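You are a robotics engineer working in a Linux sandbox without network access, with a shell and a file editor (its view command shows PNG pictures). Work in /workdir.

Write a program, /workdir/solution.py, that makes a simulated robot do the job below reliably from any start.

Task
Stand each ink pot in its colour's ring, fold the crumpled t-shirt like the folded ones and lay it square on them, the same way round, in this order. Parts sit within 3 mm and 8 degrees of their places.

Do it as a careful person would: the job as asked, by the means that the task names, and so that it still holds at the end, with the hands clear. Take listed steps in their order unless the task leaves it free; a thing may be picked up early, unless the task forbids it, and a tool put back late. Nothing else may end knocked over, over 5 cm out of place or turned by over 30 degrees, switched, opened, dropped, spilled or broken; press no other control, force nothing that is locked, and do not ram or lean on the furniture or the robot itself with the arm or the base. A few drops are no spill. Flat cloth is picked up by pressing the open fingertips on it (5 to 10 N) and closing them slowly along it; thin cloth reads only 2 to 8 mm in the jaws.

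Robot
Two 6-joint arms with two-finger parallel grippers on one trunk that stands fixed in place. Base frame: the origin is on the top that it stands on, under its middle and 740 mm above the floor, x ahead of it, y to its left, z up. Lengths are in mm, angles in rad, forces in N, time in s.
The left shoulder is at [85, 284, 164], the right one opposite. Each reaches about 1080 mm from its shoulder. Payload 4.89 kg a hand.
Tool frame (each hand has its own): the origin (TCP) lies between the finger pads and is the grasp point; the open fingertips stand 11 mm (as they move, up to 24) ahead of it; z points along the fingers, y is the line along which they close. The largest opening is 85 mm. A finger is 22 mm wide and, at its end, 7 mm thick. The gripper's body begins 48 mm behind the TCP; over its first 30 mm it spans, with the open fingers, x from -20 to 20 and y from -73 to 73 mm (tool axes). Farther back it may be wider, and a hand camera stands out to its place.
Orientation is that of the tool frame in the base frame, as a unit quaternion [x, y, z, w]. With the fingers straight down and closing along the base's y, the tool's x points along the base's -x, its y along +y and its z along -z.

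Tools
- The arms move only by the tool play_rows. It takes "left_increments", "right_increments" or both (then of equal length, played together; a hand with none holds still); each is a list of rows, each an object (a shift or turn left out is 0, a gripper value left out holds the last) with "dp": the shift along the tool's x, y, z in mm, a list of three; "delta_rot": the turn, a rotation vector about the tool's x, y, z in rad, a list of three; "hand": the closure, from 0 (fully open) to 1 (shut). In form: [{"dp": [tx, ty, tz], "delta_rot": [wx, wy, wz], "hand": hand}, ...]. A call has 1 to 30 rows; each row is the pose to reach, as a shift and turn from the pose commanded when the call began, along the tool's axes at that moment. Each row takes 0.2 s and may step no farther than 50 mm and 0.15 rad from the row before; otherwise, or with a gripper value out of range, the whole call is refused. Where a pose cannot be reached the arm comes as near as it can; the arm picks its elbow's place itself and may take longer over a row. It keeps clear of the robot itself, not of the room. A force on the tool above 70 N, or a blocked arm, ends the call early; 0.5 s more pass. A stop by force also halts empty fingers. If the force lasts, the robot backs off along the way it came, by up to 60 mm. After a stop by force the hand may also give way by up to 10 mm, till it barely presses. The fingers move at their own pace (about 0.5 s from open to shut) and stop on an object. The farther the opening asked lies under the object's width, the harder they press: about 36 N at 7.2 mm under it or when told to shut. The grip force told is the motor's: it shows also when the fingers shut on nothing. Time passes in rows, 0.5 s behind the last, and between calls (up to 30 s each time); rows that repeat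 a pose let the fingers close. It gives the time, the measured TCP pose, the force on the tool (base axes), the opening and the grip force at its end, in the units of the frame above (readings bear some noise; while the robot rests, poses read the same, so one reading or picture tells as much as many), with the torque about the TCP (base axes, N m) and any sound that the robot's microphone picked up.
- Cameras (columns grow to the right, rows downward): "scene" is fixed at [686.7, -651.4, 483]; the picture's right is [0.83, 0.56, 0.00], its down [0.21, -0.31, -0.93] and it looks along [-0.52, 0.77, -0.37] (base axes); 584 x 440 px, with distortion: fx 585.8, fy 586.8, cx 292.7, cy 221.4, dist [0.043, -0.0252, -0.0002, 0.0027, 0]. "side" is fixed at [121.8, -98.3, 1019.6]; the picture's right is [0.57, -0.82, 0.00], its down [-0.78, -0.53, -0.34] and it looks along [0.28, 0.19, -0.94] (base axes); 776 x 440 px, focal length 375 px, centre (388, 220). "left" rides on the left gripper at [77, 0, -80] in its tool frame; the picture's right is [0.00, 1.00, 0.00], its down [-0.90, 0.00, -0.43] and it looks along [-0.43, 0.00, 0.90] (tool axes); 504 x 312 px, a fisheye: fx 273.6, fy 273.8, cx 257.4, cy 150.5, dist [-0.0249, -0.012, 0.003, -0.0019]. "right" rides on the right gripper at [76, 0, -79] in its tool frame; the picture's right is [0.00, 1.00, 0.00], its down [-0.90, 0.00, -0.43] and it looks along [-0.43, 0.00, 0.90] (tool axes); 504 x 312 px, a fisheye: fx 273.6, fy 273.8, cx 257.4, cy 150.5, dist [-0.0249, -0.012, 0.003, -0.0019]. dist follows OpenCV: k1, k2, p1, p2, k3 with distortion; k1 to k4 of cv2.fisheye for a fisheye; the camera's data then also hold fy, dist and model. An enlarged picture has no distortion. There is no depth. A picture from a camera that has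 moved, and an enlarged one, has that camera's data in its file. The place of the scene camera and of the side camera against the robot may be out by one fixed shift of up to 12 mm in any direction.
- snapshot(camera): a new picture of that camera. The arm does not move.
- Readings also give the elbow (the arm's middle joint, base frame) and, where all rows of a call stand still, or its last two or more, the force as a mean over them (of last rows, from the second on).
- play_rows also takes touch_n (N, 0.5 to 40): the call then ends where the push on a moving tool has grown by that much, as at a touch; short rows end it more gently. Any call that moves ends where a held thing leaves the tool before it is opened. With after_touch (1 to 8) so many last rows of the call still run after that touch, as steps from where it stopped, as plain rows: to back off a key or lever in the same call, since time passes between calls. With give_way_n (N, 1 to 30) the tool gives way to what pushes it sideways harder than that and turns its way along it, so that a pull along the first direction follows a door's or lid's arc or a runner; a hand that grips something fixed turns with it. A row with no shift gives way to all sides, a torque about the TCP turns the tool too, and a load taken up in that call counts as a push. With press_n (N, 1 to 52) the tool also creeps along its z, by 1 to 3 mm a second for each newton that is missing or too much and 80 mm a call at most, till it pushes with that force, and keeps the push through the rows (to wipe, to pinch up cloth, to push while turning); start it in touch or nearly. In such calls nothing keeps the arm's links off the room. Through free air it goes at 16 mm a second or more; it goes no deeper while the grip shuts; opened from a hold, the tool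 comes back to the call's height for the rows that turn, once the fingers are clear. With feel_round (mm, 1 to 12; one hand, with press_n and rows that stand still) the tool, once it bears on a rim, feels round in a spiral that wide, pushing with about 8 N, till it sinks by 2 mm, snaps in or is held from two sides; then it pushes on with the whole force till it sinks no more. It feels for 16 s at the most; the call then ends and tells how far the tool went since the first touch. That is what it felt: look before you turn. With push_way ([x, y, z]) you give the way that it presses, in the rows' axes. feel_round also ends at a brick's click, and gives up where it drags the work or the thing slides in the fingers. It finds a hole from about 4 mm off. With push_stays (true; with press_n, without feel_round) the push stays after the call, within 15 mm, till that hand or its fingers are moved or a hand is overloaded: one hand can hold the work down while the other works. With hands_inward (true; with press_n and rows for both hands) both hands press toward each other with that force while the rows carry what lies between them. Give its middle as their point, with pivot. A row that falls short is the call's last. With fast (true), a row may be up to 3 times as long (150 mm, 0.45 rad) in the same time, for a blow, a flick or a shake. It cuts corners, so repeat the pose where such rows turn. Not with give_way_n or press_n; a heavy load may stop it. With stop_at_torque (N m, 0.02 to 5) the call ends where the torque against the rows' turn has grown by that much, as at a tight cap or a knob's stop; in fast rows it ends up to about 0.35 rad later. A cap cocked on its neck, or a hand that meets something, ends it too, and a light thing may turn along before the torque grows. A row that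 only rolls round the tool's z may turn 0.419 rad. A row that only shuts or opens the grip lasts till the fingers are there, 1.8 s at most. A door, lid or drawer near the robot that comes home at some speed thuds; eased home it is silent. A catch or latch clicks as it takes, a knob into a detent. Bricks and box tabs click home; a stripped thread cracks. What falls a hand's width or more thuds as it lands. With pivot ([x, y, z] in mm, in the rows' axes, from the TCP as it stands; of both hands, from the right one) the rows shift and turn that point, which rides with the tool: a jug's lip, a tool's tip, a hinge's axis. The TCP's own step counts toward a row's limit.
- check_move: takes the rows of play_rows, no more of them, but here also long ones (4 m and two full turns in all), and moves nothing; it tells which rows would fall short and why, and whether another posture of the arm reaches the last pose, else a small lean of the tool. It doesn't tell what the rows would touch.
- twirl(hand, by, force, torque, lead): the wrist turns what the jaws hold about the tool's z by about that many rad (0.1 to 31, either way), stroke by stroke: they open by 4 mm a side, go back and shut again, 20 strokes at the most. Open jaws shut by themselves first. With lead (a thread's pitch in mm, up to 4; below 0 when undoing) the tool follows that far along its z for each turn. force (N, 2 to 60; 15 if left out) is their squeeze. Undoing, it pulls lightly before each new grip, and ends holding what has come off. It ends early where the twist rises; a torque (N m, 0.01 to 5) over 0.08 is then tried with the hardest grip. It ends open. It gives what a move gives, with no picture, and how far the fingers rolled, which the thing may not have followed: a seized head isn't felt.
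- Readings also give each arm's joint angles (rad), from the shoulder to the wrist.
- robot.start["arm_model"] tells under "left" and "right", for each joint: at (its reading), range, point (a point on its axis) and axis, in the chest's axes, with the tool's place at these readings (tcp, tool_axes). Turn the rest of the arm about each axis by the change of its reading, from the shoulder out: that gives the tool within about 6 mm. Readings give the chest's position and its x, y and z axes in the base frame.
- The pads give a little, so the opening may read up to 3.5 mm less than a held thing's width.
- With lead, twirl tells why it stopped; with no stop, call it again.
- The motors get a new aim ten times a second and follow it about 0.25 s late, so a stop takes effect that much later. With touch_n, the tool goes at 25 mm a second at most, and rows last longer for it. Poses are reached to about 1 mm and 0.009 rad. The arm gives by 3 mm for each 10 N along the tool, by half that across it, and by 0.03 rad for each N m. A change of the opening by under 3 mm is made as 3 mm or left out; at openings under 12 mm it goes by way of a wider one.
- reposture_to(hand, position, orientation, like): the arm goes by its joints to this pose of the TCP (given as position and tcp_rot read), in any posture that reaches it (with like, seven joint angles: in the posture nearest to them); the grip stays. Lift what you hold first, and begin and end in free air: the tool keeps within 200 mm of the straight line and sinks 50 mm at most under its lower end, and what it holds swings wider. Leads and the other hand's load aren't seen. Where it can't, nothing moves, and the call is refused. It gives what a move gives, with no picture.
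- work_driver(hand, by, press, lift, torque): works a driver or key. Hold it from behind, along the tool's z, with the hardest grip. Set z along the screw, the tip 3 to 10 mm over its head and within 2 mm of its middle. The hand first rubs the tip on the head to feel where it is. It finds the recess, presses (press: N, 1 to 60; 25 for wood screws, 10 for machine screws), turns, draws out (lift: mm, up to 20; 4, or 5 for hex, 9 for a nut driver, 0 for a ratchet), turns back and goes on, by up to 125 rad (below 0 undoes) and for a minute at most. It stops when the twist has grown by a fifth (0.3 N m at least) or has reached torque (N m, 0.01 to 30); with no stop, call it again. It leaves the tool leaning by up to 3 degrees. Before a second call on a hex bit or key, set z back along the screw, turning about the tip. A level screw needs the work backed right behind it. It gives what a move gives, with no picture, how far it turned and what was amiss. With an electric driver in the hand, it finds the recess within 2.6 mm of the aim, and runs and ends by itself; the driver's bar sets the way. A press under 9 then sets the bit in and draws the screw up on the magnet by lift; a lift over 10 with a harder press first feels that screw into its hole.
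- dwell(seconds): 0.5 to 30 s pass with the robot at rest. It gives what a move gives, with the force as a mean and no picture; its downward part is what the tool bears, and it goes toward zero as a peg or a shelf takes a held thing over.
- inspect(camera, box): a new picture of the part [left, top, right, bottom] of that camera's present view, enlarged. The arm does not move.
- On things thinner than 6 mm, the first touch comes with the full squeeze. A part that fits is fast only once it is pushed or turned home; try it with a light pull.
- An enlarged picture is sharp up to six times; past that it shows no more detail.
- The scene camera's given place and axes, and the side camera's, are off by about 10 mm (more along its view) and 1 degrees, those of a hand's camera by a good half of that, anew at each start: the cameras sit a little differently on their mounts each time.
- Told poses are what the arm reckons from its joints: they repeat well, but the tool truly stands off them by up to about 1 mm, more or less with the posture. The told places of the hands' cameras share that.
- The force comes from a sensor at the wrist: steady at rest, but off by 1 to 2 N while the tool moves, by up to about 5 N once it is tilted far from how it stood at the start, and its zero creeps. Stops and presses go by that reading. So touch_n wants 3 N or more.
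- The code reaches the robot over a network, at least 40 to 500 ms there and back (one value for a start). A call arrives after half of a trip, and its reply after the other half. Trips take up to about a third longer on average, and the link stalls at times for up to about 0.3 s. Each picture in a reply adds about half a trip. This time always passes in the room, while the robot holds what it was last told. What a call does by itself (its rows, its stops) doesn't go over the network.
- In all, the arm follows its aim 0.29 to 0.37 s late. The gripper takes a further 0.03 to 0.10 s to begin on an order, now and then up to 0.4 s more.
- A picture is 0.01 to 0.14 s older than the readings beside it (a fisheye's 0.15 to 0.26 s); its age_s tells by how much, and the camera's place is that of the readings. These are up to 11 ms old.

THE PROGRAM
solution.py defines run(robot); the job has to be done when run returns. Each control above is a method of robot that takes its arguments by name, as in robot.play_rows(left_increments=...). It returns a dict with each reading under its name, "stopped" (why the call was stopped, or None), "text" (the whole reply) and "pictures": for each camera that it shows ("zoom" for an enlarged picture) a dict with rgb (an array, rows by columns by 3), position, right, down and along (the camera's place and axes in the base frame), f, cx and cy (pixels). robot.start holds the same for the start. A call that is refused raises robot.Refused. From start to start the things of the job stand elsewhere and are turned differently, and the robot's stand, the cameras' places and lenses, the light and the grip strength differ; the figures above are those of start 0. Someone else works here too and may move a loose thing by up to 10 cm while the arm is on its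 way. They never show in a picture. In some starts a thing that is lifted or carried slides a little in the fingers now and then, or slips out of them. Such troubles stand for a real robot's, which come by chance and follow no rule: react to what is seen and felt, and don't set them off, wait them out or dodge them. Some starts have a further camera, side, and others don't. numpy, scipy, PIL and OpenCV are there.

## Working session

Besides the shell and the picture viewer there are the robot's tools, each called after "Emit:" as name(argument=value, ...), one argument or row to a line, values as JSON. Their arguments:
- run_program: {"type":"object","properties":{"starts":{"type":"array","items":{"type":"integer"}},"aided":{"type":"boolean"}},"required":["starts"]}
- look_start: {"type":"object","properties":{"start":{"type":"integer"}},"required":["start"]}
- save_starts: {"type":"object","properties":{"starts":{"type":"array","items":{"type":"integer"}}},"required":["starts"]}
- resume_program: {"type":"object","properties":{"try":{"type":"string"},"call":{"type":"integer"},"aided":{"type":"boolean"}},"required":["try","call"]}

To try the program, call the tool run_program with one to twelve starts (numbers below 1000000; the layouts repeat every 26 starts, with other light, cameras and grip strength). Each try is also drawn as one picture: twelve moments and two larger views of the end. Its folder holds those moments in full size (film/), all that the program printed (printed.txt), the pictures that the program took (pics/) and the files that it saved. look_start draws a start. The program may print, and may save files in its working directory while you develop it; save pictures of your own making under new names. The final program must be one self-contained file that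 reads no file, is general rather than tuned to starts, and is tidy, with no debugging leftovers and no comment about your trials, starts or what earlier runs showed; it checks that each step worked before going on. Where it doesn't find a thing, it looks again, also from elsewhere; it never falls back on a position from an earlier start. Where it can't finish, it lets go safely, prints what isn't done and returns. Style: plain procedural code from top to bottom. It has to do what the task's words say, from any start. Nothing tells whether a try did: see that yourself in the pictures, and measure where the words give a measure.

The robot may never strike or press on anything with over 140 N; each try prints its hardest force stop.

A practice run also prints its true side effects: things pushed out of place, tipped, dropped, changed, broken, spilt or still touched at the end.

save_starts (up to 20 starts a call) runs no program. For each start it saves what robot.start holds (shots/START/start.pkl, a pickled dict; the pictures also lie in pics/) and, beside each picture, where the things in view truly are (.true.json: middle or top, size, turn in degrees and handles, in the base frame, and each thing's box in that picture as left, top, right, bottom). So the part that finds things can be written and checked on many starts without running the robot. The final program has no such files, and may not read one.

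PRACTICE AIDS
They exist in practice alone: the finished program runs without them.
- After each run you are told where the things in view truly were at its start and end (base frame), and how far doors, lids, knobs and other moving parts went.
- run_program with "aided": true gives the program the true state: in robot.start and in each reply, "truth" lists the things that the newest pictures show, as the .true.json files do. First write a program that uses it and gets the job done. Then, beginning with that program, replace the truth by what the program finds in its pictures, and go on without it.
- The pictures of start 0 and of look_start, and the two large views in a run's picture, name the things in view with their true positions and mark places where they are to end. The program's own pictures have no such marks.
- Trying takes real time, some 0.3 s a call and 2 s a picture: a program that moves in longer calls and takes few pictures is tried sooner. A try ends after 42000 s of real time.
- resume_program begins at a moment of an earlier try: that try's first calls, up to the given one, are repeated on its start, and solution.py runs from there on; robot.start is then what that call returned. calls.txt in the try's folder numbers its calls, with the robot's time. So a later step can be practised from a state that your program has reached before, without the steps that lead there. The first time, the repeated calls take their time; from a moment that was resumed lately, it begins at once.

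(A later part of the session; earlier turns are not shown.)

```bash
cd /workdir && cat src/00_head.py src/10_motion.py src/20_arm.py src/25_plan.py
```

```text
"""Stand each ink pot in its colour's ring, then fold the t-shirt and lay it on the pile.

Everything is found with the hands' cameras. The heap is lifted by its sleeves and swung down, laid flat on its face by its hem,
folded in from both sides and in half, and turned over onto the pile. A pile that only one hand can reach is slid nearer for that,
and pushed back to its place afterwards. Lengths are in mm, headings and tilts in degrees."""
import cv2
import numpy as np
from scipy import ndimage, optimize, spatial
from scipy.spatial.transform import Rotation


# ---------------------------------------------------------------- poses and motion

HANDS = ('left', 'right')
UP = np.array([0., 0., 1.])
OPENING = 85.                        # mm between the pads when fully open
TIP = 24.                            # shut fingertips stand this far ahead of the TCP
STATE = {}                           # the robot, its last readings, and what has been found out about the room


class GiveUp(Exception):
    """The job cannot go on."""


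def unit(v):
    v = np.asarray(v, float)
    return v / max(np.linalg.norm(v), 1e-9)


def distance(a, b):
    """Distance as seen from above."""
    return float(np.hypot(a[0] - b[0], a[1] - b[1]))


def heading(v):
    return np.degrees(np.arctan2(v[1], v[0]))


def direction(degrees):
    return np.stack([np.cos(np.radians(degrees)), np.sin(np.radians(degrees))], -1)


def wrap(degrees):
    return (degrees + 180) % 360 - 180


def at(xy, z):
    return np.array([xy[0], xy[1], z], float)


def frame(origin, angle):
    """A flat frame: u runs along the heading `angle`, v to its left."""
    return np.r_[np.asarray(origin, float)[:2], angle]


def place(F, u, v, z=0.):
    u, v, z = np.broadcast_arrays(u, v, z)
    c, s = direction(F[2])
    return np.stack([F[0] + c * u - s * v, F[1] + s * u + c * v, z], -1).astype(float)


def local(F, points):
    c, s = direction(F[2])
    return (np.asarray(points, float)[..., :2] - F[:2]) @ np.array([[c, -s], [s, c]])


def spin(axis, degrees):
    return Rotation.from_rotvec(np.radians(degrees) * unit(axis)).as_matrix()


def down(yaw, pitch=0., roll=0.):
    """Fingers down, the camera on the side opposite to `yaw`; pitch swings the fingers toward `yaw`, roll to its left."""
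    return spin(UP, yaw) @ spin([0, 1, 0], -pitch) @ spin([1, 0, 0], roll) @ np.diag([-1., 1., -1.])


def angle_between(R1, R2):
    return float(np.arccos(np.clip((np.trace(R1.T @ R2) - 1) / 2, -1, 1)))


def between(a, b, t):
    turn = Rotation.from_matrix(a[1].T @ b[1]).as_rotvec()
    return a[0] + t * (b[0] - a[0]), a[1] @ Rotation.from_rotvec(t * turn).as_matrix()


def raised(pose_, height):
    return pose_[0] + height * UP, pose_[1]


def pose(hand):
    reading = STATE['reading']
    return np.array(reading[hand + '_position'], float), Rotation.from_quat(reading[hand + '_tcp_rot']).as_matrix()


def width(hand):
    return STATE['reading'][hand + '_width']


def play(paths, openings=None, **options):
    """Play rows (hand -> poses), with the jaws going to `openings` (hand -> mm, or a list with one entry a row).
    Returns why the hands did not get to the last row, or None."""
    count, scale = len(next(iter(paths.values()))), 3 if options.get('fast') else 1
    for first in range(0, count, 29):
        parts = {hand: path[first:first + 29] for hand, path in paths.items()}
        # An arm that lags may have farther to go to the first row than a row allows.
        lags = any(np.linalg.norm(part[0][0] - pose(hand)[0]) > 49.5 * scale or angle_between(part[0][1], pose(hand)[1]) > 0.149 * scale
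                   for hand, part in parts.items())
        arguments = {}
        for hand, part in parts.items():
            p0, R0 = pose(hand)
            gaps = (openings or {}).get(hand)
            rows = []
            for (p, R), gap in [(between((p0, R0), part[0], 0.5), None)] * lags + list(zip(part, gaps[first:] if isinstance(gaps, list) else [gaps] * count)):
                rows.append({'dp': (R0.T @ (p - p0)).tolist(), 'delta_rot': Rotation.from_matrix(R0.T @ R).as_rotvec().tolist()})
                if gap is not None:
                    rows[-1]['hand'] = float(np.clip(1 - gap / OPENING, 0, 1))
            arguments[hand + '_increments'] = rows
        STATE['reading'] = STATE['robot'].play_rows(**arguments, **options)
        log_call(parts, 0, options)  # DEV
        if STATE['reading']['stopped']:
            return STATE['reading']['stopped']
        ends = [(pose(hand), part[-1]) for hand, part in parts.items()]
        if any(np.linalg.norm(a[0] - b[0]) > 16 or angle_between(a[1], b[1]) > 0.08 for a, b in ends):
            return 'the arm fell short'
    return None


def rows_through(routes, starts, step=48., turn=0.145):
    """Rows through waypoints (hand -> equally many poses), the hands in time with each other. step: mm a row, or one value a waypoint."""
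    paths, now = {hand: [] for hand in routes}, dict(starts)
    for k, length in enumerate(np.broadcast_to(step, len(next(iter(routes.values()))))):
        count = int(np.ceil(max(max(np.linalg.norm(route[k][0] - now[hand][0]) / length, angle_between(now[hand][1], route[k][1]) / turn, 1)
                                for hand, route in routes.items())))
        for hand, route in routes.items():
            paths[hand] += [between(now[hand], route[k], (i + 1) / count) for i in range(count)]
            now[hand] = route[k]
    return paths


def move(routes, step=48., openings=None, **options):
    starts = {hand: pose(hand) for hand in routes}
    return play(rows_through(routes, starts, step, 0.43 if options.get('fast') else 0.145), openings, **options)


def jaws(hands, opening):
    return move({hand: [pose(hand)] for hand in hands}, openings={hand: opening for hand in hands})


# ---------------------------------------------------------------- the arms' shape, and room for it

FOOT = {'left': np.array([60., 420., 164.]), 'right': np.array([60., -420., 164.])}     # where an arm's first two axes meet
UPPER_ARM, FOREARM, WRIST_SIDE, WRIST, TOOL = 425., 392., 133.5, 100., 242.
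# Balls (x, y, z, radius) that cover each link in its own axes, with the margin that the robot keeps from itself.
LINKS = [np.array(balls, float) for balls in (
    [(0, 0, -105, 82), (0, 0, 5, 77)],
    [(80, 0, 0, 75), (143, 0, 0, 84), *[(138, y, 0, 56) for y in range(95, 356, 65)], (166, 425, 0, 75), (70, 425, 0, 66)],
    [*[(7, y, 0, 52) for y in range(10, 336, 65)], (2, 392, 0, 60), (64, 392, 0, 42), (126, 392, 0, 52)],
    [(-48, 0, 0, 44), (0, -28, 0, 50), (0, 34, 0, 47)],
    [(0, 0, -160, 42), (0, 0, -110, 34), (0, 48, -59, 24), (0, -48, -59, 24), (83, 0, -102, 23), (-50, 0, -94, 28), (0, 0, -8, 30), (0, 0, 11, 26)])]
SHOULDER_BALLS, WRIST_BALLS, FINGER_BALLS = 2, 20, 29                                   # where these begin among an arm's balls
TRUNK_BALLS = np.array([(6, 0, 25, 52), (-5, 0, 75, 38), (10, 0, 118, 24), (-70, 0, 118, 32),
                        *[(24 - 0.215 * z, 0, z, 19) for z in range(150, 900, 40)]], float)
SILL_DEPTH, SILL_HEIGHT = 72., 222.  # the window sill that sticks out of the wall behind the arms


def arm_balls(hand, p, R):
    """Balls (x, y, z, radius) that cover the arm with its tool at each of these poses, and the room left in its joints (mm)."""
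    p, R = np.reshape(p, (-1, 3)), np.reshape(R, (-1, 3, 3))
    base = FOOT[hand] + 0 * p
    side = -1. if hand == 'left' else 1.
    wrist = p - TOOL * R[:, :, 2]
    x, y, _ = (wrist - base).T
    radius = np.hypot(x, y)
    swing = np.arctan2(y, x) - side * np.arcsin(WRIST_SIDE / np.maximum(radius, WRIST_SIDE + 1))
    out = np.c_[np.cos(swing), np.sin(swing), 0 * swing]
    across = side * np.cross(UP, out)
    link = side * np.cross(R[:, :, 2], across)
    bend = np.linalg.norm(link, axis=1)
    link /= np.maximum(bend, 1e-6)[:, None]
    forearm_end = wrist - WRIST_SIDE * across - WRIST * link
    h, v = ((forearm_end - base) * out).sum(1), (forearm_end - base)[:, 2]
    span = np.hypot(h, v)
    lift = np.arctan2(v, h) + np.arccos(np.clip((UPPER_ARM ** 2 + span ** 2 - FOREARM ** 2) / (2 * UPPER_ARM * span), -1, 1))
    upper = UPPER_ARM * (np.cos(lift)[:, None] * out + np.sin(lift)[:, None] * UP)
    roll = np.arctan2((R[:, :, 1] * link).sum(1), -(R[:, :, 0] * link).sum(1))
    room = np.min([3 * (UPPER_ARM + FOREARM - 2 - span), span - 150, radius - WRIST_SIDE - 40,
                   300 * (2.95 - abs(roll)), 300 * (bend - 0.3)], axis=0)
    elbow = base + upper
    frames = [(base, np.eye(3)), (base, np.dstack([across, upper / UPPER_ARM])), (elbow, np.dstack([across, (forearm_end - elbow) / FOREARM])),
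              (wrist, np.dstack([link, R[:, :, 2]])), (p, R)]
    centres = [origin[:, None] + balls[:, :axes.shape[-1]] @ np.swapaxes(axes, -1, -2) for (origin, axes), balls in zip(frames, LINKS)]
    return np.dstack([np.hstack(centres), np.tile(np.vstack(LINKS)[:, 3], (len(p), 1))]), room


def gap_between(a, b):
    """Least gap between two sets of balls, over any leading axes."""
    a, b = a.astype(np.float32), b.astype(np.float32)
    square = (a[..., :3] ** 2).sum(-1)[..., :, None] + (b[..., :3] ** 2).sum(-1)[..., None, :] - 2 * a[..., :3] @ np.swapaxes(b[..., :3], -1, -2)
    return (np.sqrt(np.maximum(square, 0)) - a[..., :, None, 3] - b[..., None, :, 3]).min((-1, -2))


def outside(points, F, half):
    """How far points lie outside the rectangle with these half sides, as seen from above."""
    return np.linalg.norm(np.maximum(abs(local(F, points)) - half, 0), axis=-1)


def arm_room(hand, p, R):
    """The arm's balls at each pose, and its least room there: in its joints, to the table, walls, trunk, itself and what stands about."""
    balls, room = arm_balls(hand, p, R)
    moving, links = balls[:, SHOULDER_BALLS:], balls[:, SHOULDER_BALLS:FINGER_BALLS]
    rooms = [room, (links[..., 2] - links[..., 3]).min(1) + 12, gap_between(balls[:, WRIST_BALLS:], balls[:, :9]), gap_between(moving, TRUNK_BALLS)]
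    for normal, limit in STATE['walls']:
        gap = limit - moving[..., :2] @ normal
        if normal[0] < -0.3:
            gap = np.minimum(gap - 25, np.hypot(np.maximum(gap - SILL_DEPTH, 0), np.maximum(abs(moving[..., 2] - SILL_HEIGHT) - 25, 0)))
        rooms.append((gap - moving[..., 3]).min(1) + 6)
    rooms += [(np.hypot(outside(links, F, half), np.maximum(links[..., 2] - top, 0)) - links[..., 3]).min(1) + 12 for F, half, top in STATE['blocks']]
    return balls, np.min(rooms, axis=0)


def room_along(paths):
    """Least room while the hands play these rows together; a hand without rows stands still."""
    arms = {hand: arm_room(hand, *zip(*paths.get(hand, [pose(hand)]))) for hand in HANDS}
    return float(min(gap_between(arms['left'][0], arms['right'][0]).min(), *(arms[hand][1].min() for hand in paths)))


def other_hand(hand):
    return 'right' if hand == 'left' else 'left'


def far_hand(spot):
    return max(HANDS, key=lambda hand: distance(spot, FOOT[hand]))


def far_reach(spot):
    """How far a place is from the foot of the arm that has farther to go."""
    return distance(spot, FOOT[far_hand(spot)])


def outward(hand, p):
    """Heading from the arm's foot to p."""
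    return heading(np.asarray(p)[:2] - FOOT[hand][:2])


# ---------------------------------------------------------------- paths that leave room

ROOM = 32.                           # mm of clearance that counts as ample
TIGHT = 2.                           # and the least that will do


def tilt_to(z):
    """The shortest turn from fingers-down to fingers along z."""
    return spin(np.cross(-UP, z), np.degrees(np.arccos(np.clip(-z[2], -1, 1))))


def swing_of(hand, wrist):
    """Heading of the arm's plane, and the wrist's bearing and distance from the arm's foot."""
    bearing, radius = outward(hand, wrist), max(distance(wrist, FOOT[hand]), WRIST_SIDE + 1)
    return bearing + (1 if hand == 'left' else -1) * np.degrees(np.arcsin(WRIST_SIDE / radius)), bearing, radius


def arc(hand, a, b, bulge):
    """Closely spaced poses from a to b that go round the arm's foot, `bulge` mm wider halfway, and never wind the wrist through its stop."""
    ends = []
    for p, R in (a, b):
        swing, bearing, radius = swing_of(hand, p - TOOL * R[:, 2])
        ends.append(np.r_[bearing, radius, p[2], wrap(heading(-(tilt_to(R[:, 2]).T @ R)[:, 0]) - swing), R[:, 2]])
    poses = []
    for t in np.linspace(0, 1, 17)[1:-1]:
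        bearing, radius, z, twist, *along = ends[0] + t * (ends[1] - ends[0])
        wrist, along = at(FOOT[hand][:2] + (radius + bulge * np.sin(np.pi * t)) * direction(bearing), 0), unit(along)
        poses.append((at(wrist + TOOL * along, z), tilt_to(along) @ down(swing_of(hand, wrist)[0] + twist)))
    return poses + [b]


def spaced(poses, count=None):
    """Rows along a chain of poses, as few as the row limits allow or `count` of them."""
    cost = [max(np.linalg.norm(b[0] - a[0]) / 47, angle_between(a[1], b[1]) / 0.14, 1e-6) for a, b in zip(poses, poses[1:])]
    marks = np.r_[0, np.cumsum(cost)]
    rows = []
    for mark in np.linspace(0, marks[-1], (count or int(np.ceil(marks[-1]))) + 1)[1:]:
        k = min(np.searchsorted(marks, mark, 'right'), len(cost)) - 1
        rows.append(between(poses[k], poses[k + 1], (mark - marks[k]) / cost[k]))
    return rows


def chain_to(hand, start, goal, floor, bulge):
    """Poses from start to goal: straight up to `floor`, across, and straight down."""
    up, over = [(at(p, max(p[2], floor)), R) for p, R in (start, goal)]
    return [start, up] + arc(hand, up, over, bulge) + [goal]


def rest_pose(hand):
    """Out of the way, on the arm's own side."""
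    rests = [(at(FOOT[hand][:2] + 480 * direction(bearing), 260), down(bearing)) for bearing in np.arange(40, -40, -10) * (1 if hand == 'left' else -1)]
    return rests[np.argmax(np.minimum(arm_room(hand, *zip(*rests))[1], 2 * ROOM))]


def room_alone(hand, p, R):
    """The arm's least room at each pose while the other arm rests."""
    balls, room = arm_room(hand, p, R)
    return np.minimum(room, gap_between(balls, arm_balls(other_hand(hand), *rest_pose(other_hand(hand)))[0]))


def orders_of_travel(goals, floor):
    """Ways to reach the goals, the plainest first. Each is a list of stages: the goals of that stage, and the height to keep."""
    for height in (floor, floor + 120):
        yield [(goals, height)]
        for first in HANDS if len(goals) == 2 else ():
            yield [({hand: goals[hand]}, height) for hand in (first, other_hand(first))]
    for height in (floor, floor + 150):
        for first in HANDS:
            second = other_hand(first)
            yield [({hand: goal}, height) for hand, goal in ((first, rest_pose(first)), (second, goals.get(second)), (first, goals.get(first))) if goal]
        yield [({hand: rest_pose(hand) for hand in HANDS}, height), (goals, height)]


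def parted(poses, gap):
    """Poses of both hands, each moved by `gap` away from the other."""
    away = at(unit(unit((poses['left'][0] - poses['right'][0])[:2]) + [0, 1]), 0)
    return {hand: (poses[hand][0] + side * gap * away, poses[hand][1]) for hand, side in zip(HANDS, (1, -1))}


def ways_of_travel(goals, floor):
    """The orders of travel, then the same with wider arcs, and with the hands parting first or closing in at last."""
    for bulge in (0, 80, -60):
        yield from ((bulge, stages) for stages in orders_of_travel(goals, floor))
    for before, after in ((0, 60), (60, 0), (60, 60), (0, 120), (120, 0)) if len(goals) == 2 else ():
        first = [(parted({hand: pose(hand) for hand in HANDS}, before), floor)] * bool(before)
        yield from ((0, first + stages + [(goals, 0)] * bool(after)) for stages in orders_of_travel(parted(goals, after), floor))


def plan_travel(goals, floor, wanted, slowness=1):
    best = -1e9, None
    for bulge, stages in ways_of_travel(goals, floor):
        where, paths = {hand: pose(hand) for hand in HANDS}, {hand: [] for hand in HANDS}
        for targets, height in stages:
            chains = {hand: chain_to(hand, where[hand], goal, height, bulge) for hand, goal in targets.items()}
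            count = slowness * max(len(spaced(chain)) for chain in chains.values())
            for hand in HANDS:
                paths[hand] += spaced(chains[hand], count) if hand in chains else [where[hand]] * count
            where.update(targets)
        paths = {hand: paths[hand] for hand in HANDS if any(hand in targets for targets, _ in stages)}
        room = room_along(paths)
        if room > best[0] + 3:
            best = room, paths
        if room >= min(wanted, room_along({hand: path[:1] + path[-1:] for hand, path in paths.items()}) - 3):
            break
    log('   travel room', best[0]); best[0] < 5 and why_room(best[1])  # DEV
    if best[0] < min(TIGHT, room_along({hand: [pose(hand)] for hand in goals})) - 5:
        raise GiveUp('the arms have no room to get where they have to')
    return best[1]


def travel(goals, floor=120., openings=None, slowness=1):
    """Bring the hands to their goals (hand -> pose) through free air. Returns None, or why they stopped, as when a held thing is lost."""
    for attempt in range(3):
        nearly = attempt == 1 and all(np.linalg.norm(pose(hand)[0] - goal[0]) < 70 for hand, goal in goals.items())
        paths = plan_travel(goals, 0 if nearly else floor + 40 * attempt, ROOM * (1 + attempt), slowness)
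        count = len(next(iter(paths.values())))
        late = {hand: [None] * min(2, count - 1) + [gap] * count for hand, gap in (openings or {}).items()}
        why = play(paths, late)
        if why and ('blocked' in why or 'limit' in why):
            raise GiveUp('an arm has met something on its way')
        if why is None or STATE['reading']['stopped']:
            return why
        if attempt == 1:
            play(plan_travel({hand: rest_pose(hand) for hand in HANDS}, floor, ROOM))
    raise GiveUp('the arms cannot get where they have to')


def travel_alone(hand, goal, floor=120., opening=None):
    """One hand goes to its goal while the other makes way."""
    return travel({hand: goal, other_hand(hand): rest_pose(other_hand(hand))}, floor, None if opening is None else {hand: opening})


def tip_pose(tip, R):
    """The pose at which the lowest edge of the shut fingertips is as high as `tip`, and their middle is over it."""
    return np.asarray(tip, float) - TIP * R[..., 2] + UP * 11 * abs(R[..., 2, :1]), R


TILTS = np.array([(pitch, roll) for roll in (0, 15, -15, 30, -30, 45, -45) for pitch in (0, 10, -10, 20, -20, 32, -32, 45, -45, 58, -58)])
TILTED = np.array([down(0, *tilt) for tilt in TILTS])


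def crowding(room):
    return np.maximum(ROOM - room, 0) ** 2 / 4


def curtains(tracks):
    """For each pair of waypoints, points (as balls) of the cloth that hangs between them."""
    tops = np.linspace(*np.array(tracks)[[0, -1], :, :3], 5, axis=1)
    return np.hstack([np.dstack([tops * [1, 1, share], 0 * tops[..., 0]]) for share in (1, 0.8, 0.6, 0.4)])


def leanings(hand, track, cloth, turn, keep):
    """For each waypoint the likeliest tilts of this hand: their costs, numbers, positions, rotations and arm balls."""
    frames = []
    for n, (x, y, z, closing) in enumerate(track):
        # On the table both fingertips must touch, and near it an opening finger must not dig in.
        count = 9 if n == 0 or z < 4 else 55 if n == len(track) - 1 or z < 20 else len(TILTS)
        p, R = tip_pose([x, y, z], spin(UP, closing + turn) @ TILTED[:count])
        balls, room = arm_room(hand, p, R)
        above = []
        if n in (0, len(track) - 1):
            room = np.minimum(room, arm_room(hand, p + 80 * UP, R)[1] + 10)       # the hand comes and goes from above
            above = [arm_balls(hand, p + 60 * UP, R)[0]]
        cost = np.hypot(*TILTS[:count].T) ** 2 / (50 if n == 0 else 150 if n == len(track) - 1 else 600) + crowding(room)
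        cost += np.interp(abs(abs(turn) - 90), [0, 20, 45, 65], [0, 40, 260, 450]) * (n == 0)
        if n == len(track) - 1 and 4 < z < 35:
            cost += np.maximum(np.hypot(*TILTS[:count].T) - 30, 0) ** 2 / 4          # fingers that lie low rake the cloth as they leave it
        if z > 150:
            cost += crowding(gap_between(balls[:, :6], cloth[n]) - 10) / 2            # the cloth must not brush the shoulder
        best = np.argsort(cost)[:keep]
        if room.max() < TIGHT - 5:
            return None
        frames.append((cost[best], best, p[best], R[best], np.stack([balls] + above, 1)[best, :, SHOULDER_BALLS:]))
    return frames


def resting(hand, count):
    """The leanings of a hand that stays at rest."""
    p, R = rest_pose(hand)
    return [(np.zeros(1), np.zeros(1, int), p[None], R[None], arm_balls(hand, p, R)[0][:, None, SHOULDER_BALLS:])] * count


def least_cost(frames):
    return sum(frame_[0].min() for frame_ in frames)


def unwrung(ways):
    """The leanings once for each way to pinch, with a cost for pitching away from it in the air, which fans out folded layers."""
    variants = []
    for first, *rest in ways:
        for k in range(len(first[0])):
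            twists = [(p[:, 2] > 200) * abs(TILTS[numbers, 0] - TILTS[first[1][k], 0]) for _, numbers, p, _, _ in rest]
            variants.append([[part[k:k + 1] for part in first]] + [(f[0] + np.maximum(twist - 28, 0) ** 2 / 25, *f[1:]) for f, twist in zip(rest, twists)])
    return sorted(variants, key=least_cost)


def ways_to_follow(hand, track, cloth, keep, widely):
    """The leanings for either way round of the hand; where both are cramped, also for pinches that are more and more askew."""
    ways = []
    for askew, bearable in ((0, 0), (20, 70), (45, 700), (65, 700)):
        if widely or min(map(least_cost, ways), default=1e9) > bearable:
            ways += filter(None, (leanings(hand, track, cloth, turn, keep) for turn in sorted({90 - askew, 90 + askew, askew - 90, -90 - askew})))
    return sorted(ways, key=least_cost)[:8 if widely else 3]


def lean_together(first, second):
    """The smoothest run of tilts for both hands that keeps the arms apart: its cost, and each hand's poses."""
    totals = []
    for n, (a, b) in enumerate(zip(first, second)):
        total = a[0][:, None] + b[0][None] + crowding(gap_between(a[4][:, None], b[4][None]).min(2))
        if n:
            total = total + ((totals[-1][:, None] + change(first, n)[:, :, None]).min(0)[:, :, None] + change(second, n)).min(1)
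        totals.append(total)
    picks = [np.unravel_index(totals[-1].argmin(), totals[-1].shape)]
    for n in range(len(totals) - 1, 0, -1):
        before = totals[n - 1] + change(first, n)[:, picks[0][0], None] + change(second, n)[None, :, picks[0][1]]
        picks.insert(0, np.unravel_index(before.argmin(), before.shape))
    return totals[-1].min(), [[(f[2][pick[k]], f[3][pick[k]]) for f, pick in zip(frames, picks)] for k, frames in enumerate((first, second))]


def change(frames, n):
    """Cost of going from each tilt at the waypoint before n to each tilt at n."""
    length = np.linalg.norm(frames[n][2].mean(0) - frames[n - 1][2].mean(0))
    return ((TILTS[frames[n - 1][1]][:, None] - TILTS[frames[n][1]][None]) ** 2).sum(2) / (30 + length)


def crossed(spots):
    """Whether the arms would have to reach across each other, which they cannot do from apart."""
    return all(side * wrap(outward(hand, spots[hand]) - outward(hand, spots[other_hand(hand)])) < 0 for hand, side in zip(HANDS, (1, -1)))


def room_of(plan):
    return room_along(rows_through(plan, {hand: poses[0] for hand, poses in plan.items()}, 30))


def plan_grips(tracks, keep=24, limit=1e9, folded=False, widely=False):
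    """Which hand follows which of one or two tracks, and how it leans on the way. A track's waypoints are x, y, z of the fingertips and the
    heading along which the fingers close; the first is where they pinch. Returns a cost and hand -> poses, or None."""
    best = limit, None
    for hands in (HANDS, HANDS[::-1]):
        if len(tracks) == 2 and any(crossed({hand: track[n] for hand, track in zip(hands, tracks)}) for n in (0, -1)):
            continue
        options = []
        for hand, track in zip(hands, tracks):
            options.append(ways_to_follow(hand, track, curtains(tracks), keep, widely) if all(options) else [])
        if len(tracks) == 1:
            options.append([resting(hands[1], len(tracks[0]))])
        options = [unwrung(ways) for ways in options] if folded else options
        for first in options[0]:
            for second in options[1]:
                if least_cost(first + second) < best[0]:
                    cost, poses = lean_together(first, second)
                    plan = dict(zip(hands, poses))
                    cost += 2 * crowding(room_of(plan)) if cost < best[0] else 0
                    if cost < best[0]:
                        best = cost, plan
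    return best
```

```bash
cd /workdir && cat src/30_see.py src/40_room.py
```

```text
# ---------------------------------------------------------------- pictures

MOUNT_PLAY = np.array([5, 5, 5, 0.6, 0.6, 0.6])       # how far a hand's camera may sit off its told place (mm) and axes (degrees)
TOP_TINT = np.array([-0.185, -0.115])                 # the table's green under white light, see tints()


def project(picture, points):
    """Pixels (column, row) at which these points show."""
    d = np.asarray(points, float) - picture['position']
    x, y, z = d @ picture['right'], d @ picture['down'], d @ picture['along']
    if picture.get('model') == 'fisheye':
        k, r = picture['dist'], np.hypot(x, y) + 1e-9
        t = np.minimum(np.arctan2(r, z), 1.35)
        scale = t * (1 + k[0] * t ** 2 + k[1] * t ** 4 + k[2] * t ** 6 + k[3] * t ** 8) / r
    else:
        scale = 1 / np.maximum(z, 1.)
    return np.stack([picture['cx'] + picture['f'] * x * scale, picture['cy'] + picture.get('fy', picture['f']) * y * scale], -1)


def rays(picture, pixels):
    pixels = np.asarray(pixels, float)
    x = (pixels[..., 0] - picture['cx']) / picture['f']
    y = (pixels[..., 1] - picture['cy']) / picture.get('fy', picture['f'])
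    z = np.ones_like(x)
    if picture.get('model') == 'fisheye':
        k, r = picture['dist'], np.hypot(x, y) + 1e-9
        t = r
        for _ in range(8):
            t = r / (1 + k[0] * t ** 2 + k[1] * t ** 4 + k[2] * t ** 6 + k[3] * t ** 8)
        x, y, z = x * np.sin(t) / r, y * np.sin(t) / r, np.cos(t)
    d = x[..., None] * picture['right'] + y[..., None] * picture['down'] + z[..., None] * picture['along']
    return d / np.linalg.norm(d, axis=-1, keepdims=True)


def on_plane(picture, pixels, z):
    d = rays(picture, pixels)
    return picture['position'] + d * (z - picture['position'][2]) / np.minimum(d[..., 2:], -1e-3)


def mounted(picture, mount):
    """The picture with its camera where it truly sits: `mount` is its shift (mm) and turn (degrees) in the tool's axes."""
    R, told = picture['tool'][1], picture['told']
    turn = R @ Rotation.from_rotvec(np.radians(mount[3:])).as_matrix() @ R.T
    return dict(picture, position=told[0] + R @ mount[:3], right=turn @ told[1], down=turn @ told[2], along=turn @ told[3])


def take(hand, box=None):
    """A picture of that hand's camera (enlarged, with a box), with a mask of what the robot leaves clear in it."""
    robot = STATE['robot']
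    reply = robot.snapshot(camera=hand) if box is None else robot.inspect(camera=hand, box=box)
    STATE['reading'] = {**STATE['reading'], **reply}
    picture = reply['pictures'][hand if box is None else 'zoom']
    told = [np.array(picture[key], float) for key in ('position', 'right', 'down', 'along')]
    picture = mounted(dict(picture, told=told, tool=pose(hand), hand=hand), STATE['mount'][hand])
    picture['clear'] = finger_mask(picture, width(hand)) & arm_mask(picture)
    note_picture(picture, reply)  # DEV
    return balanced(picture)


def box_about(hand, pixel, half):
    """A square about a pixel of that hand's camera, cut to the picture."""
    size = STATE['robot'].start['pictures'][hand]['rgb'].shape[1::-1]
    middle = np.clip(pixel, 0, size)
    return [int(edge) for edge in np.clip([*(middle - half), *(middle + half)], 0, size * 2)]


def balanced(picture):
    """The picture without its camera's colour cast, which is taken from the table in the camera's first picture. White stays white."""
    if picture['hand'] not in STATE['gains']:
        rgb, seen = plan_view(picture, frame((300, picture['position'][1]), 0), np.arange(-150., 150, 4), np.arange(-300., 300, 4), 0.)
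        tint = tints(rgb, 1.5)[0][seen]
        red, blue = np.exp(TOP_TINT - tint[tint[:, 0] <= np.percentile(tint[:, 0], 65)].mean(0))
        STATE['gains'][picture['hand']] = np.array([red, 1, blue])
    rgb = picture['rgb']
    return dict(picture, rgb=np.where(rgb.min(2, keepdims=True) > 246, rgb, np.minimum(rgb * STATE['gains'][picture['hand']] + 0.5, 255)).astype(np.uint8))


def arm_mask(picture):
    height, breadth = picture['rgb'].shape[:2]
    d = rays(picture, np.dstack(np.meshgrid(np.arange(1, breadth, 3), np.arange(1, height, 3))))
    balls = np.vstack([TRUNK_BALLS + [0, 0, 0, 15]] + [arm_balls(hand, *pose(hand))[0][0, :16 if hand == picture['hand'] else None] for hand in HANDS])
    toward = balls[:, :3] - picture['position']
    hidden = (d @ toward.T > np.sqrt(np.maximum((toward ** 2).sum(1) - (balls[:, 3] + 10) ** 2, 0))).any(2)
    return cv2.resize((~hidden).astype(np.uint8), (breadth, height), interpolation=cv2.INTER_NEAREST)


def finger_mask(picture, opening):
    p, R = picture['tool']
    half, tip = opening / 2, TIP - 13 * (opening / OPENING) ** 2
    clear = np.ones(picture['rgb'].shape[:2], np.uint8)
    for side in (1, -1):
        corners = [(x, side * y, z) for x in (-14, 14) for y, z in ((half - 3, tip + 3), (half + 13, tip + 3), (half + 26, -28), (half - 3, -28))]
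        links = [(x, side * y, z) for x in (-22, 22) for y, z in ((half + 30, tip - 38), (half - 5, tip - 42), (0, -55), (0, -85), (80, -85))]
        for part in (corners, links):
            pixels = np.clip(project(picture, p + np.array(part) @ R.T), -5000, 5000)
            cv2.fillConvexPoly(clear, cv2.convexHull(pixels.astype(np.int32)), 0)
    return clear


def viewpoint(hand, target, yaw, height, lead=0.):
    """A pose whose camera sees `target` from this far, from as straight above as the arm allows, and what it costs.
    The picture's lower edge is toward `yaw`; the target shows `lead` degrees above its middle."""
    slants = np.array([0, 10, -10, 20, -20, 30, 40, 50, 60])
    sights = np.array([at(np.sin(slant) * direction(outward(hand, target)), -np.cos(slant)) for slant in np.radians(slants)])
    R = np.array([tilt_to(sight) for sight in sights]) @ down(yaw, lead - 25.5)
    p = at(target, 0) - height * sights - R @ [77., 0., -80.]
    cost = abs(slants) + crowding(room_alone(hand, p, R) - 10)
    return cost.min(), (p[cost.argmin()], R[cost.argmin()])


def plan_view(picture, F, us, vs, z):
    """The picture laid onto the level z (rows along u, columns along v), and where it holds anything."""
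    pixels = project(picture, place(F, us[:, None], vs[None], z)).astype(np.float32)
    rgb = cv2.remap(picture['rgb'], pixels[..., 0], pixels[..., 1], cv2.INTER_LINEAR).astype(np.float32)
    return rgb, cv2.remap(picture['clear'], pixels[..., 0], pixels[..., 1], cv2.INTER_NEAREST) > 0


def tints(rgb, blur=1.):
    """Log ratios of red and of blue to green, and the log brightness."""
    logs = np.log(cv2.GaussianBlur(np.asarray(rgb, np.float32), (0, 0), blur) + 6)
    return np.dstack([logs[..., 0] - logs[..., 1], logs[..., 2] - logs[..., 1]]), logs.mean(2)


def commonest(tint):
    counts, a, b = np.histogram2d(tint[:, 0], tint[:, 1], 100, [[-1, 1], [-1, 1]])
    i, j = np.unravel_index(ndimage.gaussian_filter(counts, 1.5).argmax(), counts.shape)
    return np.array([a[i], b[j]]) + 0.01


def disc(radius):
    return cv2.getStructuringElement(cv2.MORPH_ELLIPSE, (2 * int(radius) + 1,) * 2)


def opened(mask, radius):
    return cv2.morphologyEx(mask.astype(np.uint8), cv2.MORPH_OPEN, disc(radius)) > 0


def closed(mask, radius):
    return cv2.morphologyEx(mask.astype(np.uint8), cv2.MORPH_CLOSE, disc(radius)) > 0


def bare_mask(tint, seen):
    """Where the green top shows."""
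    green = -tint.mean(2)
    likely = seen & (tint[..., 0] < 0.05) & (green > 0.06)
    usual = np.median(green[likely]) if likely.sum() > 0.15 * seen.sum() else -TOP_TINT.mean()
    return seen & (tint[..., 0] < 0.08) & (green > usual / 2) & (green < usual + 0.16)


def cloth_mask(rgb, seen, step):
    """Pale cloth on the green top; doubtful pixels go to the side that no sharp edge parts them from. step: mm a pixel."""
    tint, light = tints(rgb, max(1.5 / step, 0.6))
    green = seen & (tint[..., 0] < -0.12) & (light > 3)
    if not green.any():
        return green
    table, floor = commonest(tint[green]), np.median(light[green])
    pale = seen & (np.linalg.norm(tint - table, axis=2) > 0.14) & (np.abs(tint - [0.04, -0.07]).max(2) < 0.16) & (light > floor - 0.1)
    if not pale.any():
        return pale
    shaded = pale & (rgb.min(2) < 235)                                 # sun turns cloth white, which says nothing of its tint
    cloth = np.median(tint[shaded if shaded.sum() > 0.03 * pale.sum() else pale], 0)
    along = (tint - table) @ (cloth - table) / np.sum((cloth - table) ** 2)
    apart = np.linalg.norm(tint - cloth, axis=2)
    marks = np.zeros(seen.shape, np.int32)
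    marks[opened((along < 0.4) & (np.linalg.norm(tint - table, axis=2) < apart), 4 / step) | opened(apart > 0.25, 11 / step)
          | opened(light < floor - 0.7, 5 / step) | ~seen] = 1
    marks[opened(seen & ((along > 0.85) & (apart < 0.12) & (light > floor - 0.25) | (rgb.min(2) > 246)), 4 / step)] = 2
    flooded = cv2.watershed((255 * np.sqrt(cv2.GaussianBlur(rgb, (0, 0), max(1 / step, 0.5)) / 255)).astype(np.uint8), marks)
    mask = (flooded == 2) | ((flooded < 0) & (along > 0.6) & seen)
    return opened(ndimage.binary_fill_holes(closed(mask, 3 / step)), 4 / step)


def colour_steps(picture, middle, z, reach):
    """A function that tells how much the colour changes across points of the level z, from `apart` before them to as far behind."""
    offsets = np.arange(-reach, reach, 0.5)
    rgb, seen = plan_view(picture, frame(middle, 0), offsets, offsets, z)
    image = np.sqrt(cv2.GaussianBlur(rgb, (0, 0), 1.2))

    def steps(points, normals, apart):
        cells = [(2 * (points + side * apart * normals - middle[:2] + reach)).astype(np.float32) for side in (1, -1)]
        a, b = [cv2.remap(image, c[..., 1], c[..., 0], cv2.INTER_LINEAR) for c in cells]
        return np.linalg.norm(a - b, axis=-1) * np.minimum(*[cv2.remap(seen.astype(np.uint8), c[..., 1], c[..., 0], cv2.INTER_NEAREST) for c in cells])

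    return steps


def nearest_edges(steps, points, normals):
    """How far along its normal the edge near each point lies, and how clear it is (0 to 1)."""
    out = np.arange(-3, 3.01, 0.25)
    profile = steps(points + out[:, None, None] * normals, normals, 1.)
    peak = np.maximum(profile - 0.7 * profile.max(0), 0) + 1e-9
    return out @ peak / peak.sum(0), np.clip(profile.max(0) - 0.4, 0, 1)


def fit_round(picture, guess, circles, reach):
    """Where an upright round thing stands, from the colour steps along its outline. circles: (radius, z) of its top rim and,
    for a cylinder, of its foot. Looks within `reach` of the guess. Returns the place and the share of the outline that agrees."""
    top, eye = circles[0][1], picture['position']
    steps, normals = colour_steps(picture, guess, top, 60. + reach), direction(np.arange(0, 360, 6))

    def outline(middle):
        rims = np.array([eye[:2] + (middle + radius * normals - eye[:2]) * (eye[2] - top) / (eye[2] - z) for radius, z in circles])
        return rims[(rims * normals).sum(2).argmax(0), np.arange(len(normals))]

    shifts = place(BASE, *np.meshgrid(*[np.arange(-reach, reach + 0.1, 1.)] * 2))[..., :2].reshape(-1, 2)
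    middle = guess[:2] + shifts[np.minimum(steps(outline(guess[:2]) + shifts[:, None], normals, 2.3), 4.).mean(1).argmax()]
    for _ in range(3):
        edge, weight = nearest_edges(steps, outline(middle), normals)
        fit = optimize.least_squares(lambda q: np.r_[weight * (normals @ q[:2] + q[2] - edge), 0.3 * q], np.zeros(3), loss='cauchy', f_scale=0.4).x
        middle = middle + fit[:2]
    log('   round', middle, 'grow', fit[2] * 10, 'share', 100 * np.mean((abs(edge - fit[2]) < 1) & (weight > 0.3)))  # DEV
    return middle, np.mean((abs(edge - fit[2]) < 1) & (weight > 0.3)) * (1 - max(abs(fit[2]) - 1.5, 0) / 4)


# ---------------------------------------------------------------- the table and what is on it

BASE = frame((0, 0), 0)
CELL = 4.
MAP_X, MAP_Y = np.arange(-400, 1400, CELL), np.arange(-1000, 1200, CELL)
MAP = place(BASE, MAP_X[:, None], MAP_Y[None])[..., :2]
RACK_HALF = np.array([140., 32.])


def overview(pictures):
    """A map from several pictures: where the bare top shows, what was seen at all, and its tints."""
    bare, colours, nearest = np.zeros(MAP.shape[:2], bool), np.zeros(MAP.shape), np.full(MAP.shape[:2], 1000.)
    for picture in pictures:
        rgb, seen = plan_view(picture, BASE, MAP_X, MAP_Y, 5.)
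        tint, _ = tints(rgb, 0.8)
        away = np.linalg.norm(MAP - picture['position'][:2], axis=2)
        better = ndimage.binary_erosion(seen, iterations=3) & (away < nearest)
        bare[better], colours[better], nearest[better] = bare_mask(tint, seen)[better], tint[better], away[better]
    return bare, nearest < 1000, colours


def find_edges(bare, seen, warmth):
    """The top's straight edges as (outward normal, distance from the origin), and those of them at which a wall rises."""
    labels, _ = ndimage.label(opened(bare, 3))
    near = labels[np.linalg.norm(MAP, axis=2) < 600]                   # a far wall may pass for green too
    top = np.isin(labels, 1 + np.nonzero(np.bincount(near, minlength=1)[1:] * CELL ** 2 > 200 ** 2)[0])
    if not top.any():
        return [], []
    outer = MAP[top & ~ndimage.binary_erosion(top)]
    rim = MAP[top & ndimage.binary_dilation(seen & ~top) & ndimage.binary_erosion(seen, iterations=5)]
    normals = direction(np.arange(0, 360, 0.5))
    limits = np.percentile(outer @ normals.T, 99, axis=0) - [[0], [12], [24], [36]]      # parts seen from afar may spill over an edge
    support = np.array([(abs(rim @ normals.T - limit) < 10).sum(0) for limit in limits])
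    limits, support = limits[support.argmax(0), np.arange(len(normals))], support.max(0).reshape(4, -1)
    best = support.sum(0).argmax()
    edges, walls = [], []
    for k in np.nonzero(support[:, best] * CELL > 200)[0] * support.shape[1] + best:
        along = rim @ normals[k]
        edges.append((normals[k], np.median(along[abs(along - limits[k]) < 14])))
        beyond = seen & (abs(MAP @ normals[k] - edges[-1][1] - 90) < 60)
        if not beyond.any() or np.median(warmth[beyond]) < np.median(warmth[top]) + 0.3:         # the floor is wood, the walls are grey
            walls.append(edges[-1])
    return edges, walls


def on_table(points):
    """How far these points are inside the top's edges."""
    points = np.asarray(points)[..., :2]
    return np.min([limit - points @ normal for normal, limit in STATE['edges']] + [np.full(points.shape[:-1], 1000.)], axis=0)


def find_rack(things, bare):
    """The frame of the long block that has bare top along both of its sides, or None, and whether that is beyond doubt."""
    offsets = place(BASE, *np.meshgrid(*[np.arange(-44, 45) * CELL] * 2, indexing='ij'))
    best = 0.55, None
    for angle in range(0, 180, 4):
        q = local(frame((0, 0), angle), offsets)
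        parts = [(things, (abs(q) < RACK_HALF - 6).all(2))] + [(bare, (abs(q - [0, side * 52]) < [RACK_HALF[0], 8]).all(2)) for side in (1, -1)]
        shares = np.array([cv2.filter2D(mask.astype(np.float32), -1, (part / part.sum()).astype(np.float32)) for mask, part in parts])
        score = shares[0] * np.minimum(shares[1:].min(0) + 0.2, 1)
        if score.max() > best[0]:
            best = score.max(), frame(MAP.reshape(-1, 2)[score.argmax()], angle)
    log('rack', best)  # DEV
    return best[1], best[0] > 0.85


def find_garments(things, seen, colours):
    """The large patches on the top, the squarest first: middle, and whether all of it was in view. Glare, unlike cloth, has no sharp outline."""
    labels, count = ndimage.label(opened(things, 6))
    steps = cv2.morphologyEx(colours[..., 0], cv2.MORPH_GRADIENT, disc(2))
    patches = []
    for k in range(1, count + 1):
        points = MAP[labels == k]
        if len(points) * CELL ** 2 > 110 ** 2:
            border = ndimage.binary_dilation(labels == k, iterations=3) & (labels != k)
            fill = len(points) * CELL ** 2 / np.prod(np.add(cv2.minAreaRect(points.astype(np.float32))[1], CELL))
            if np.median(steps[ndimage.binary_dilation(labels == k) & border]) > 0.06:
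                patches.append((-fill, *points.mean(0), seen[border].mean() > 0.9))
    log('patches', patches)  # DEV
    return [(np.array([x, y]), whole) for _, x, y, whole in sorted(patches)]


def read_overview(pictures):
    """Note the edges and walls; returns the rack's frame, whether that is sure, and the garments."""
    bare, seen, colours = overview(pictures)
    edges, walls = find_edges(bare, seen, colours[..., 0] - colours[..., 1])

    def unmatched(earlier):
        return [edge for edge in earlier if all(edge[0] @ normal < 0.7 for normal, _ in edges)]

    STATE.update(edges=edges + unmatched(STATE['edges']), walls=STATE['walls'][:1] + walls + unmatched(STATE['walls'][1:]))
    things = seen & ~bare & (on_table(MAP) > 12)
    rack, sure = find_rack(ndimage.binary_fill_holes(closed(things, 3)), bare)
    if rack is not None:
        things &= outside(MAP, rack, RACK_HALF) > 15
    return rack, sure, find_garments(things, seen, colours)


def survey():
    """Look the top over, from further places while something is missing. Returns the pictures, the rack, the heap and the pile."""
    tag('survey')  # DEV
    views = {hand: viewpoint(hand, target, 0, 590)[1] for hand, target in (('left', (370, 400)), ('right', (340, -180)))}
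    travel(views)
    pictures = [take(hand) for hand in HANDS]
    further, targets = [(800, 550), (650, 50), (250, 650), (350, -550)], []
    for attempt in range(9):
        rack, sure, garments = read_overview(pictures)
        doubtful = [rack] if rack is not None and not sure and all(distance(rack, target) > 80 for target in targets) else []
        log('edges', [(heading(n), d) for n, d in STATE['edges']], 'walls', [(heading(n), d) for n, d in STATE['walls']])  # DEV
        for in_part in (False, attempt > 3):
            middles = [middle for middle, whole in garments if whole or in_part]
            if rack is not None and not doubtful and len(middles) == 2:
                return pictures, rack, middles[1], middles[0]
        cut = doubtful or [middle for middle, whole in garments if not whole and attempt < 4]
        if not cut and not further:
            break
        target = cut[attempt % len(cut)] if cut else further.pop(0)
        targets.append(target)
        cost, view, hand = min(((*viewpoint(hand, target, outward(hand, target), 560, 8), hand) for hand in HANDS), key=lambda o: o[0])
        if cost < 100:
            travel_alone(hand, view)
            pictures.append(take(hand))
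    raise GiveUp('the rack, the t-shirt or the pile was not found')
```

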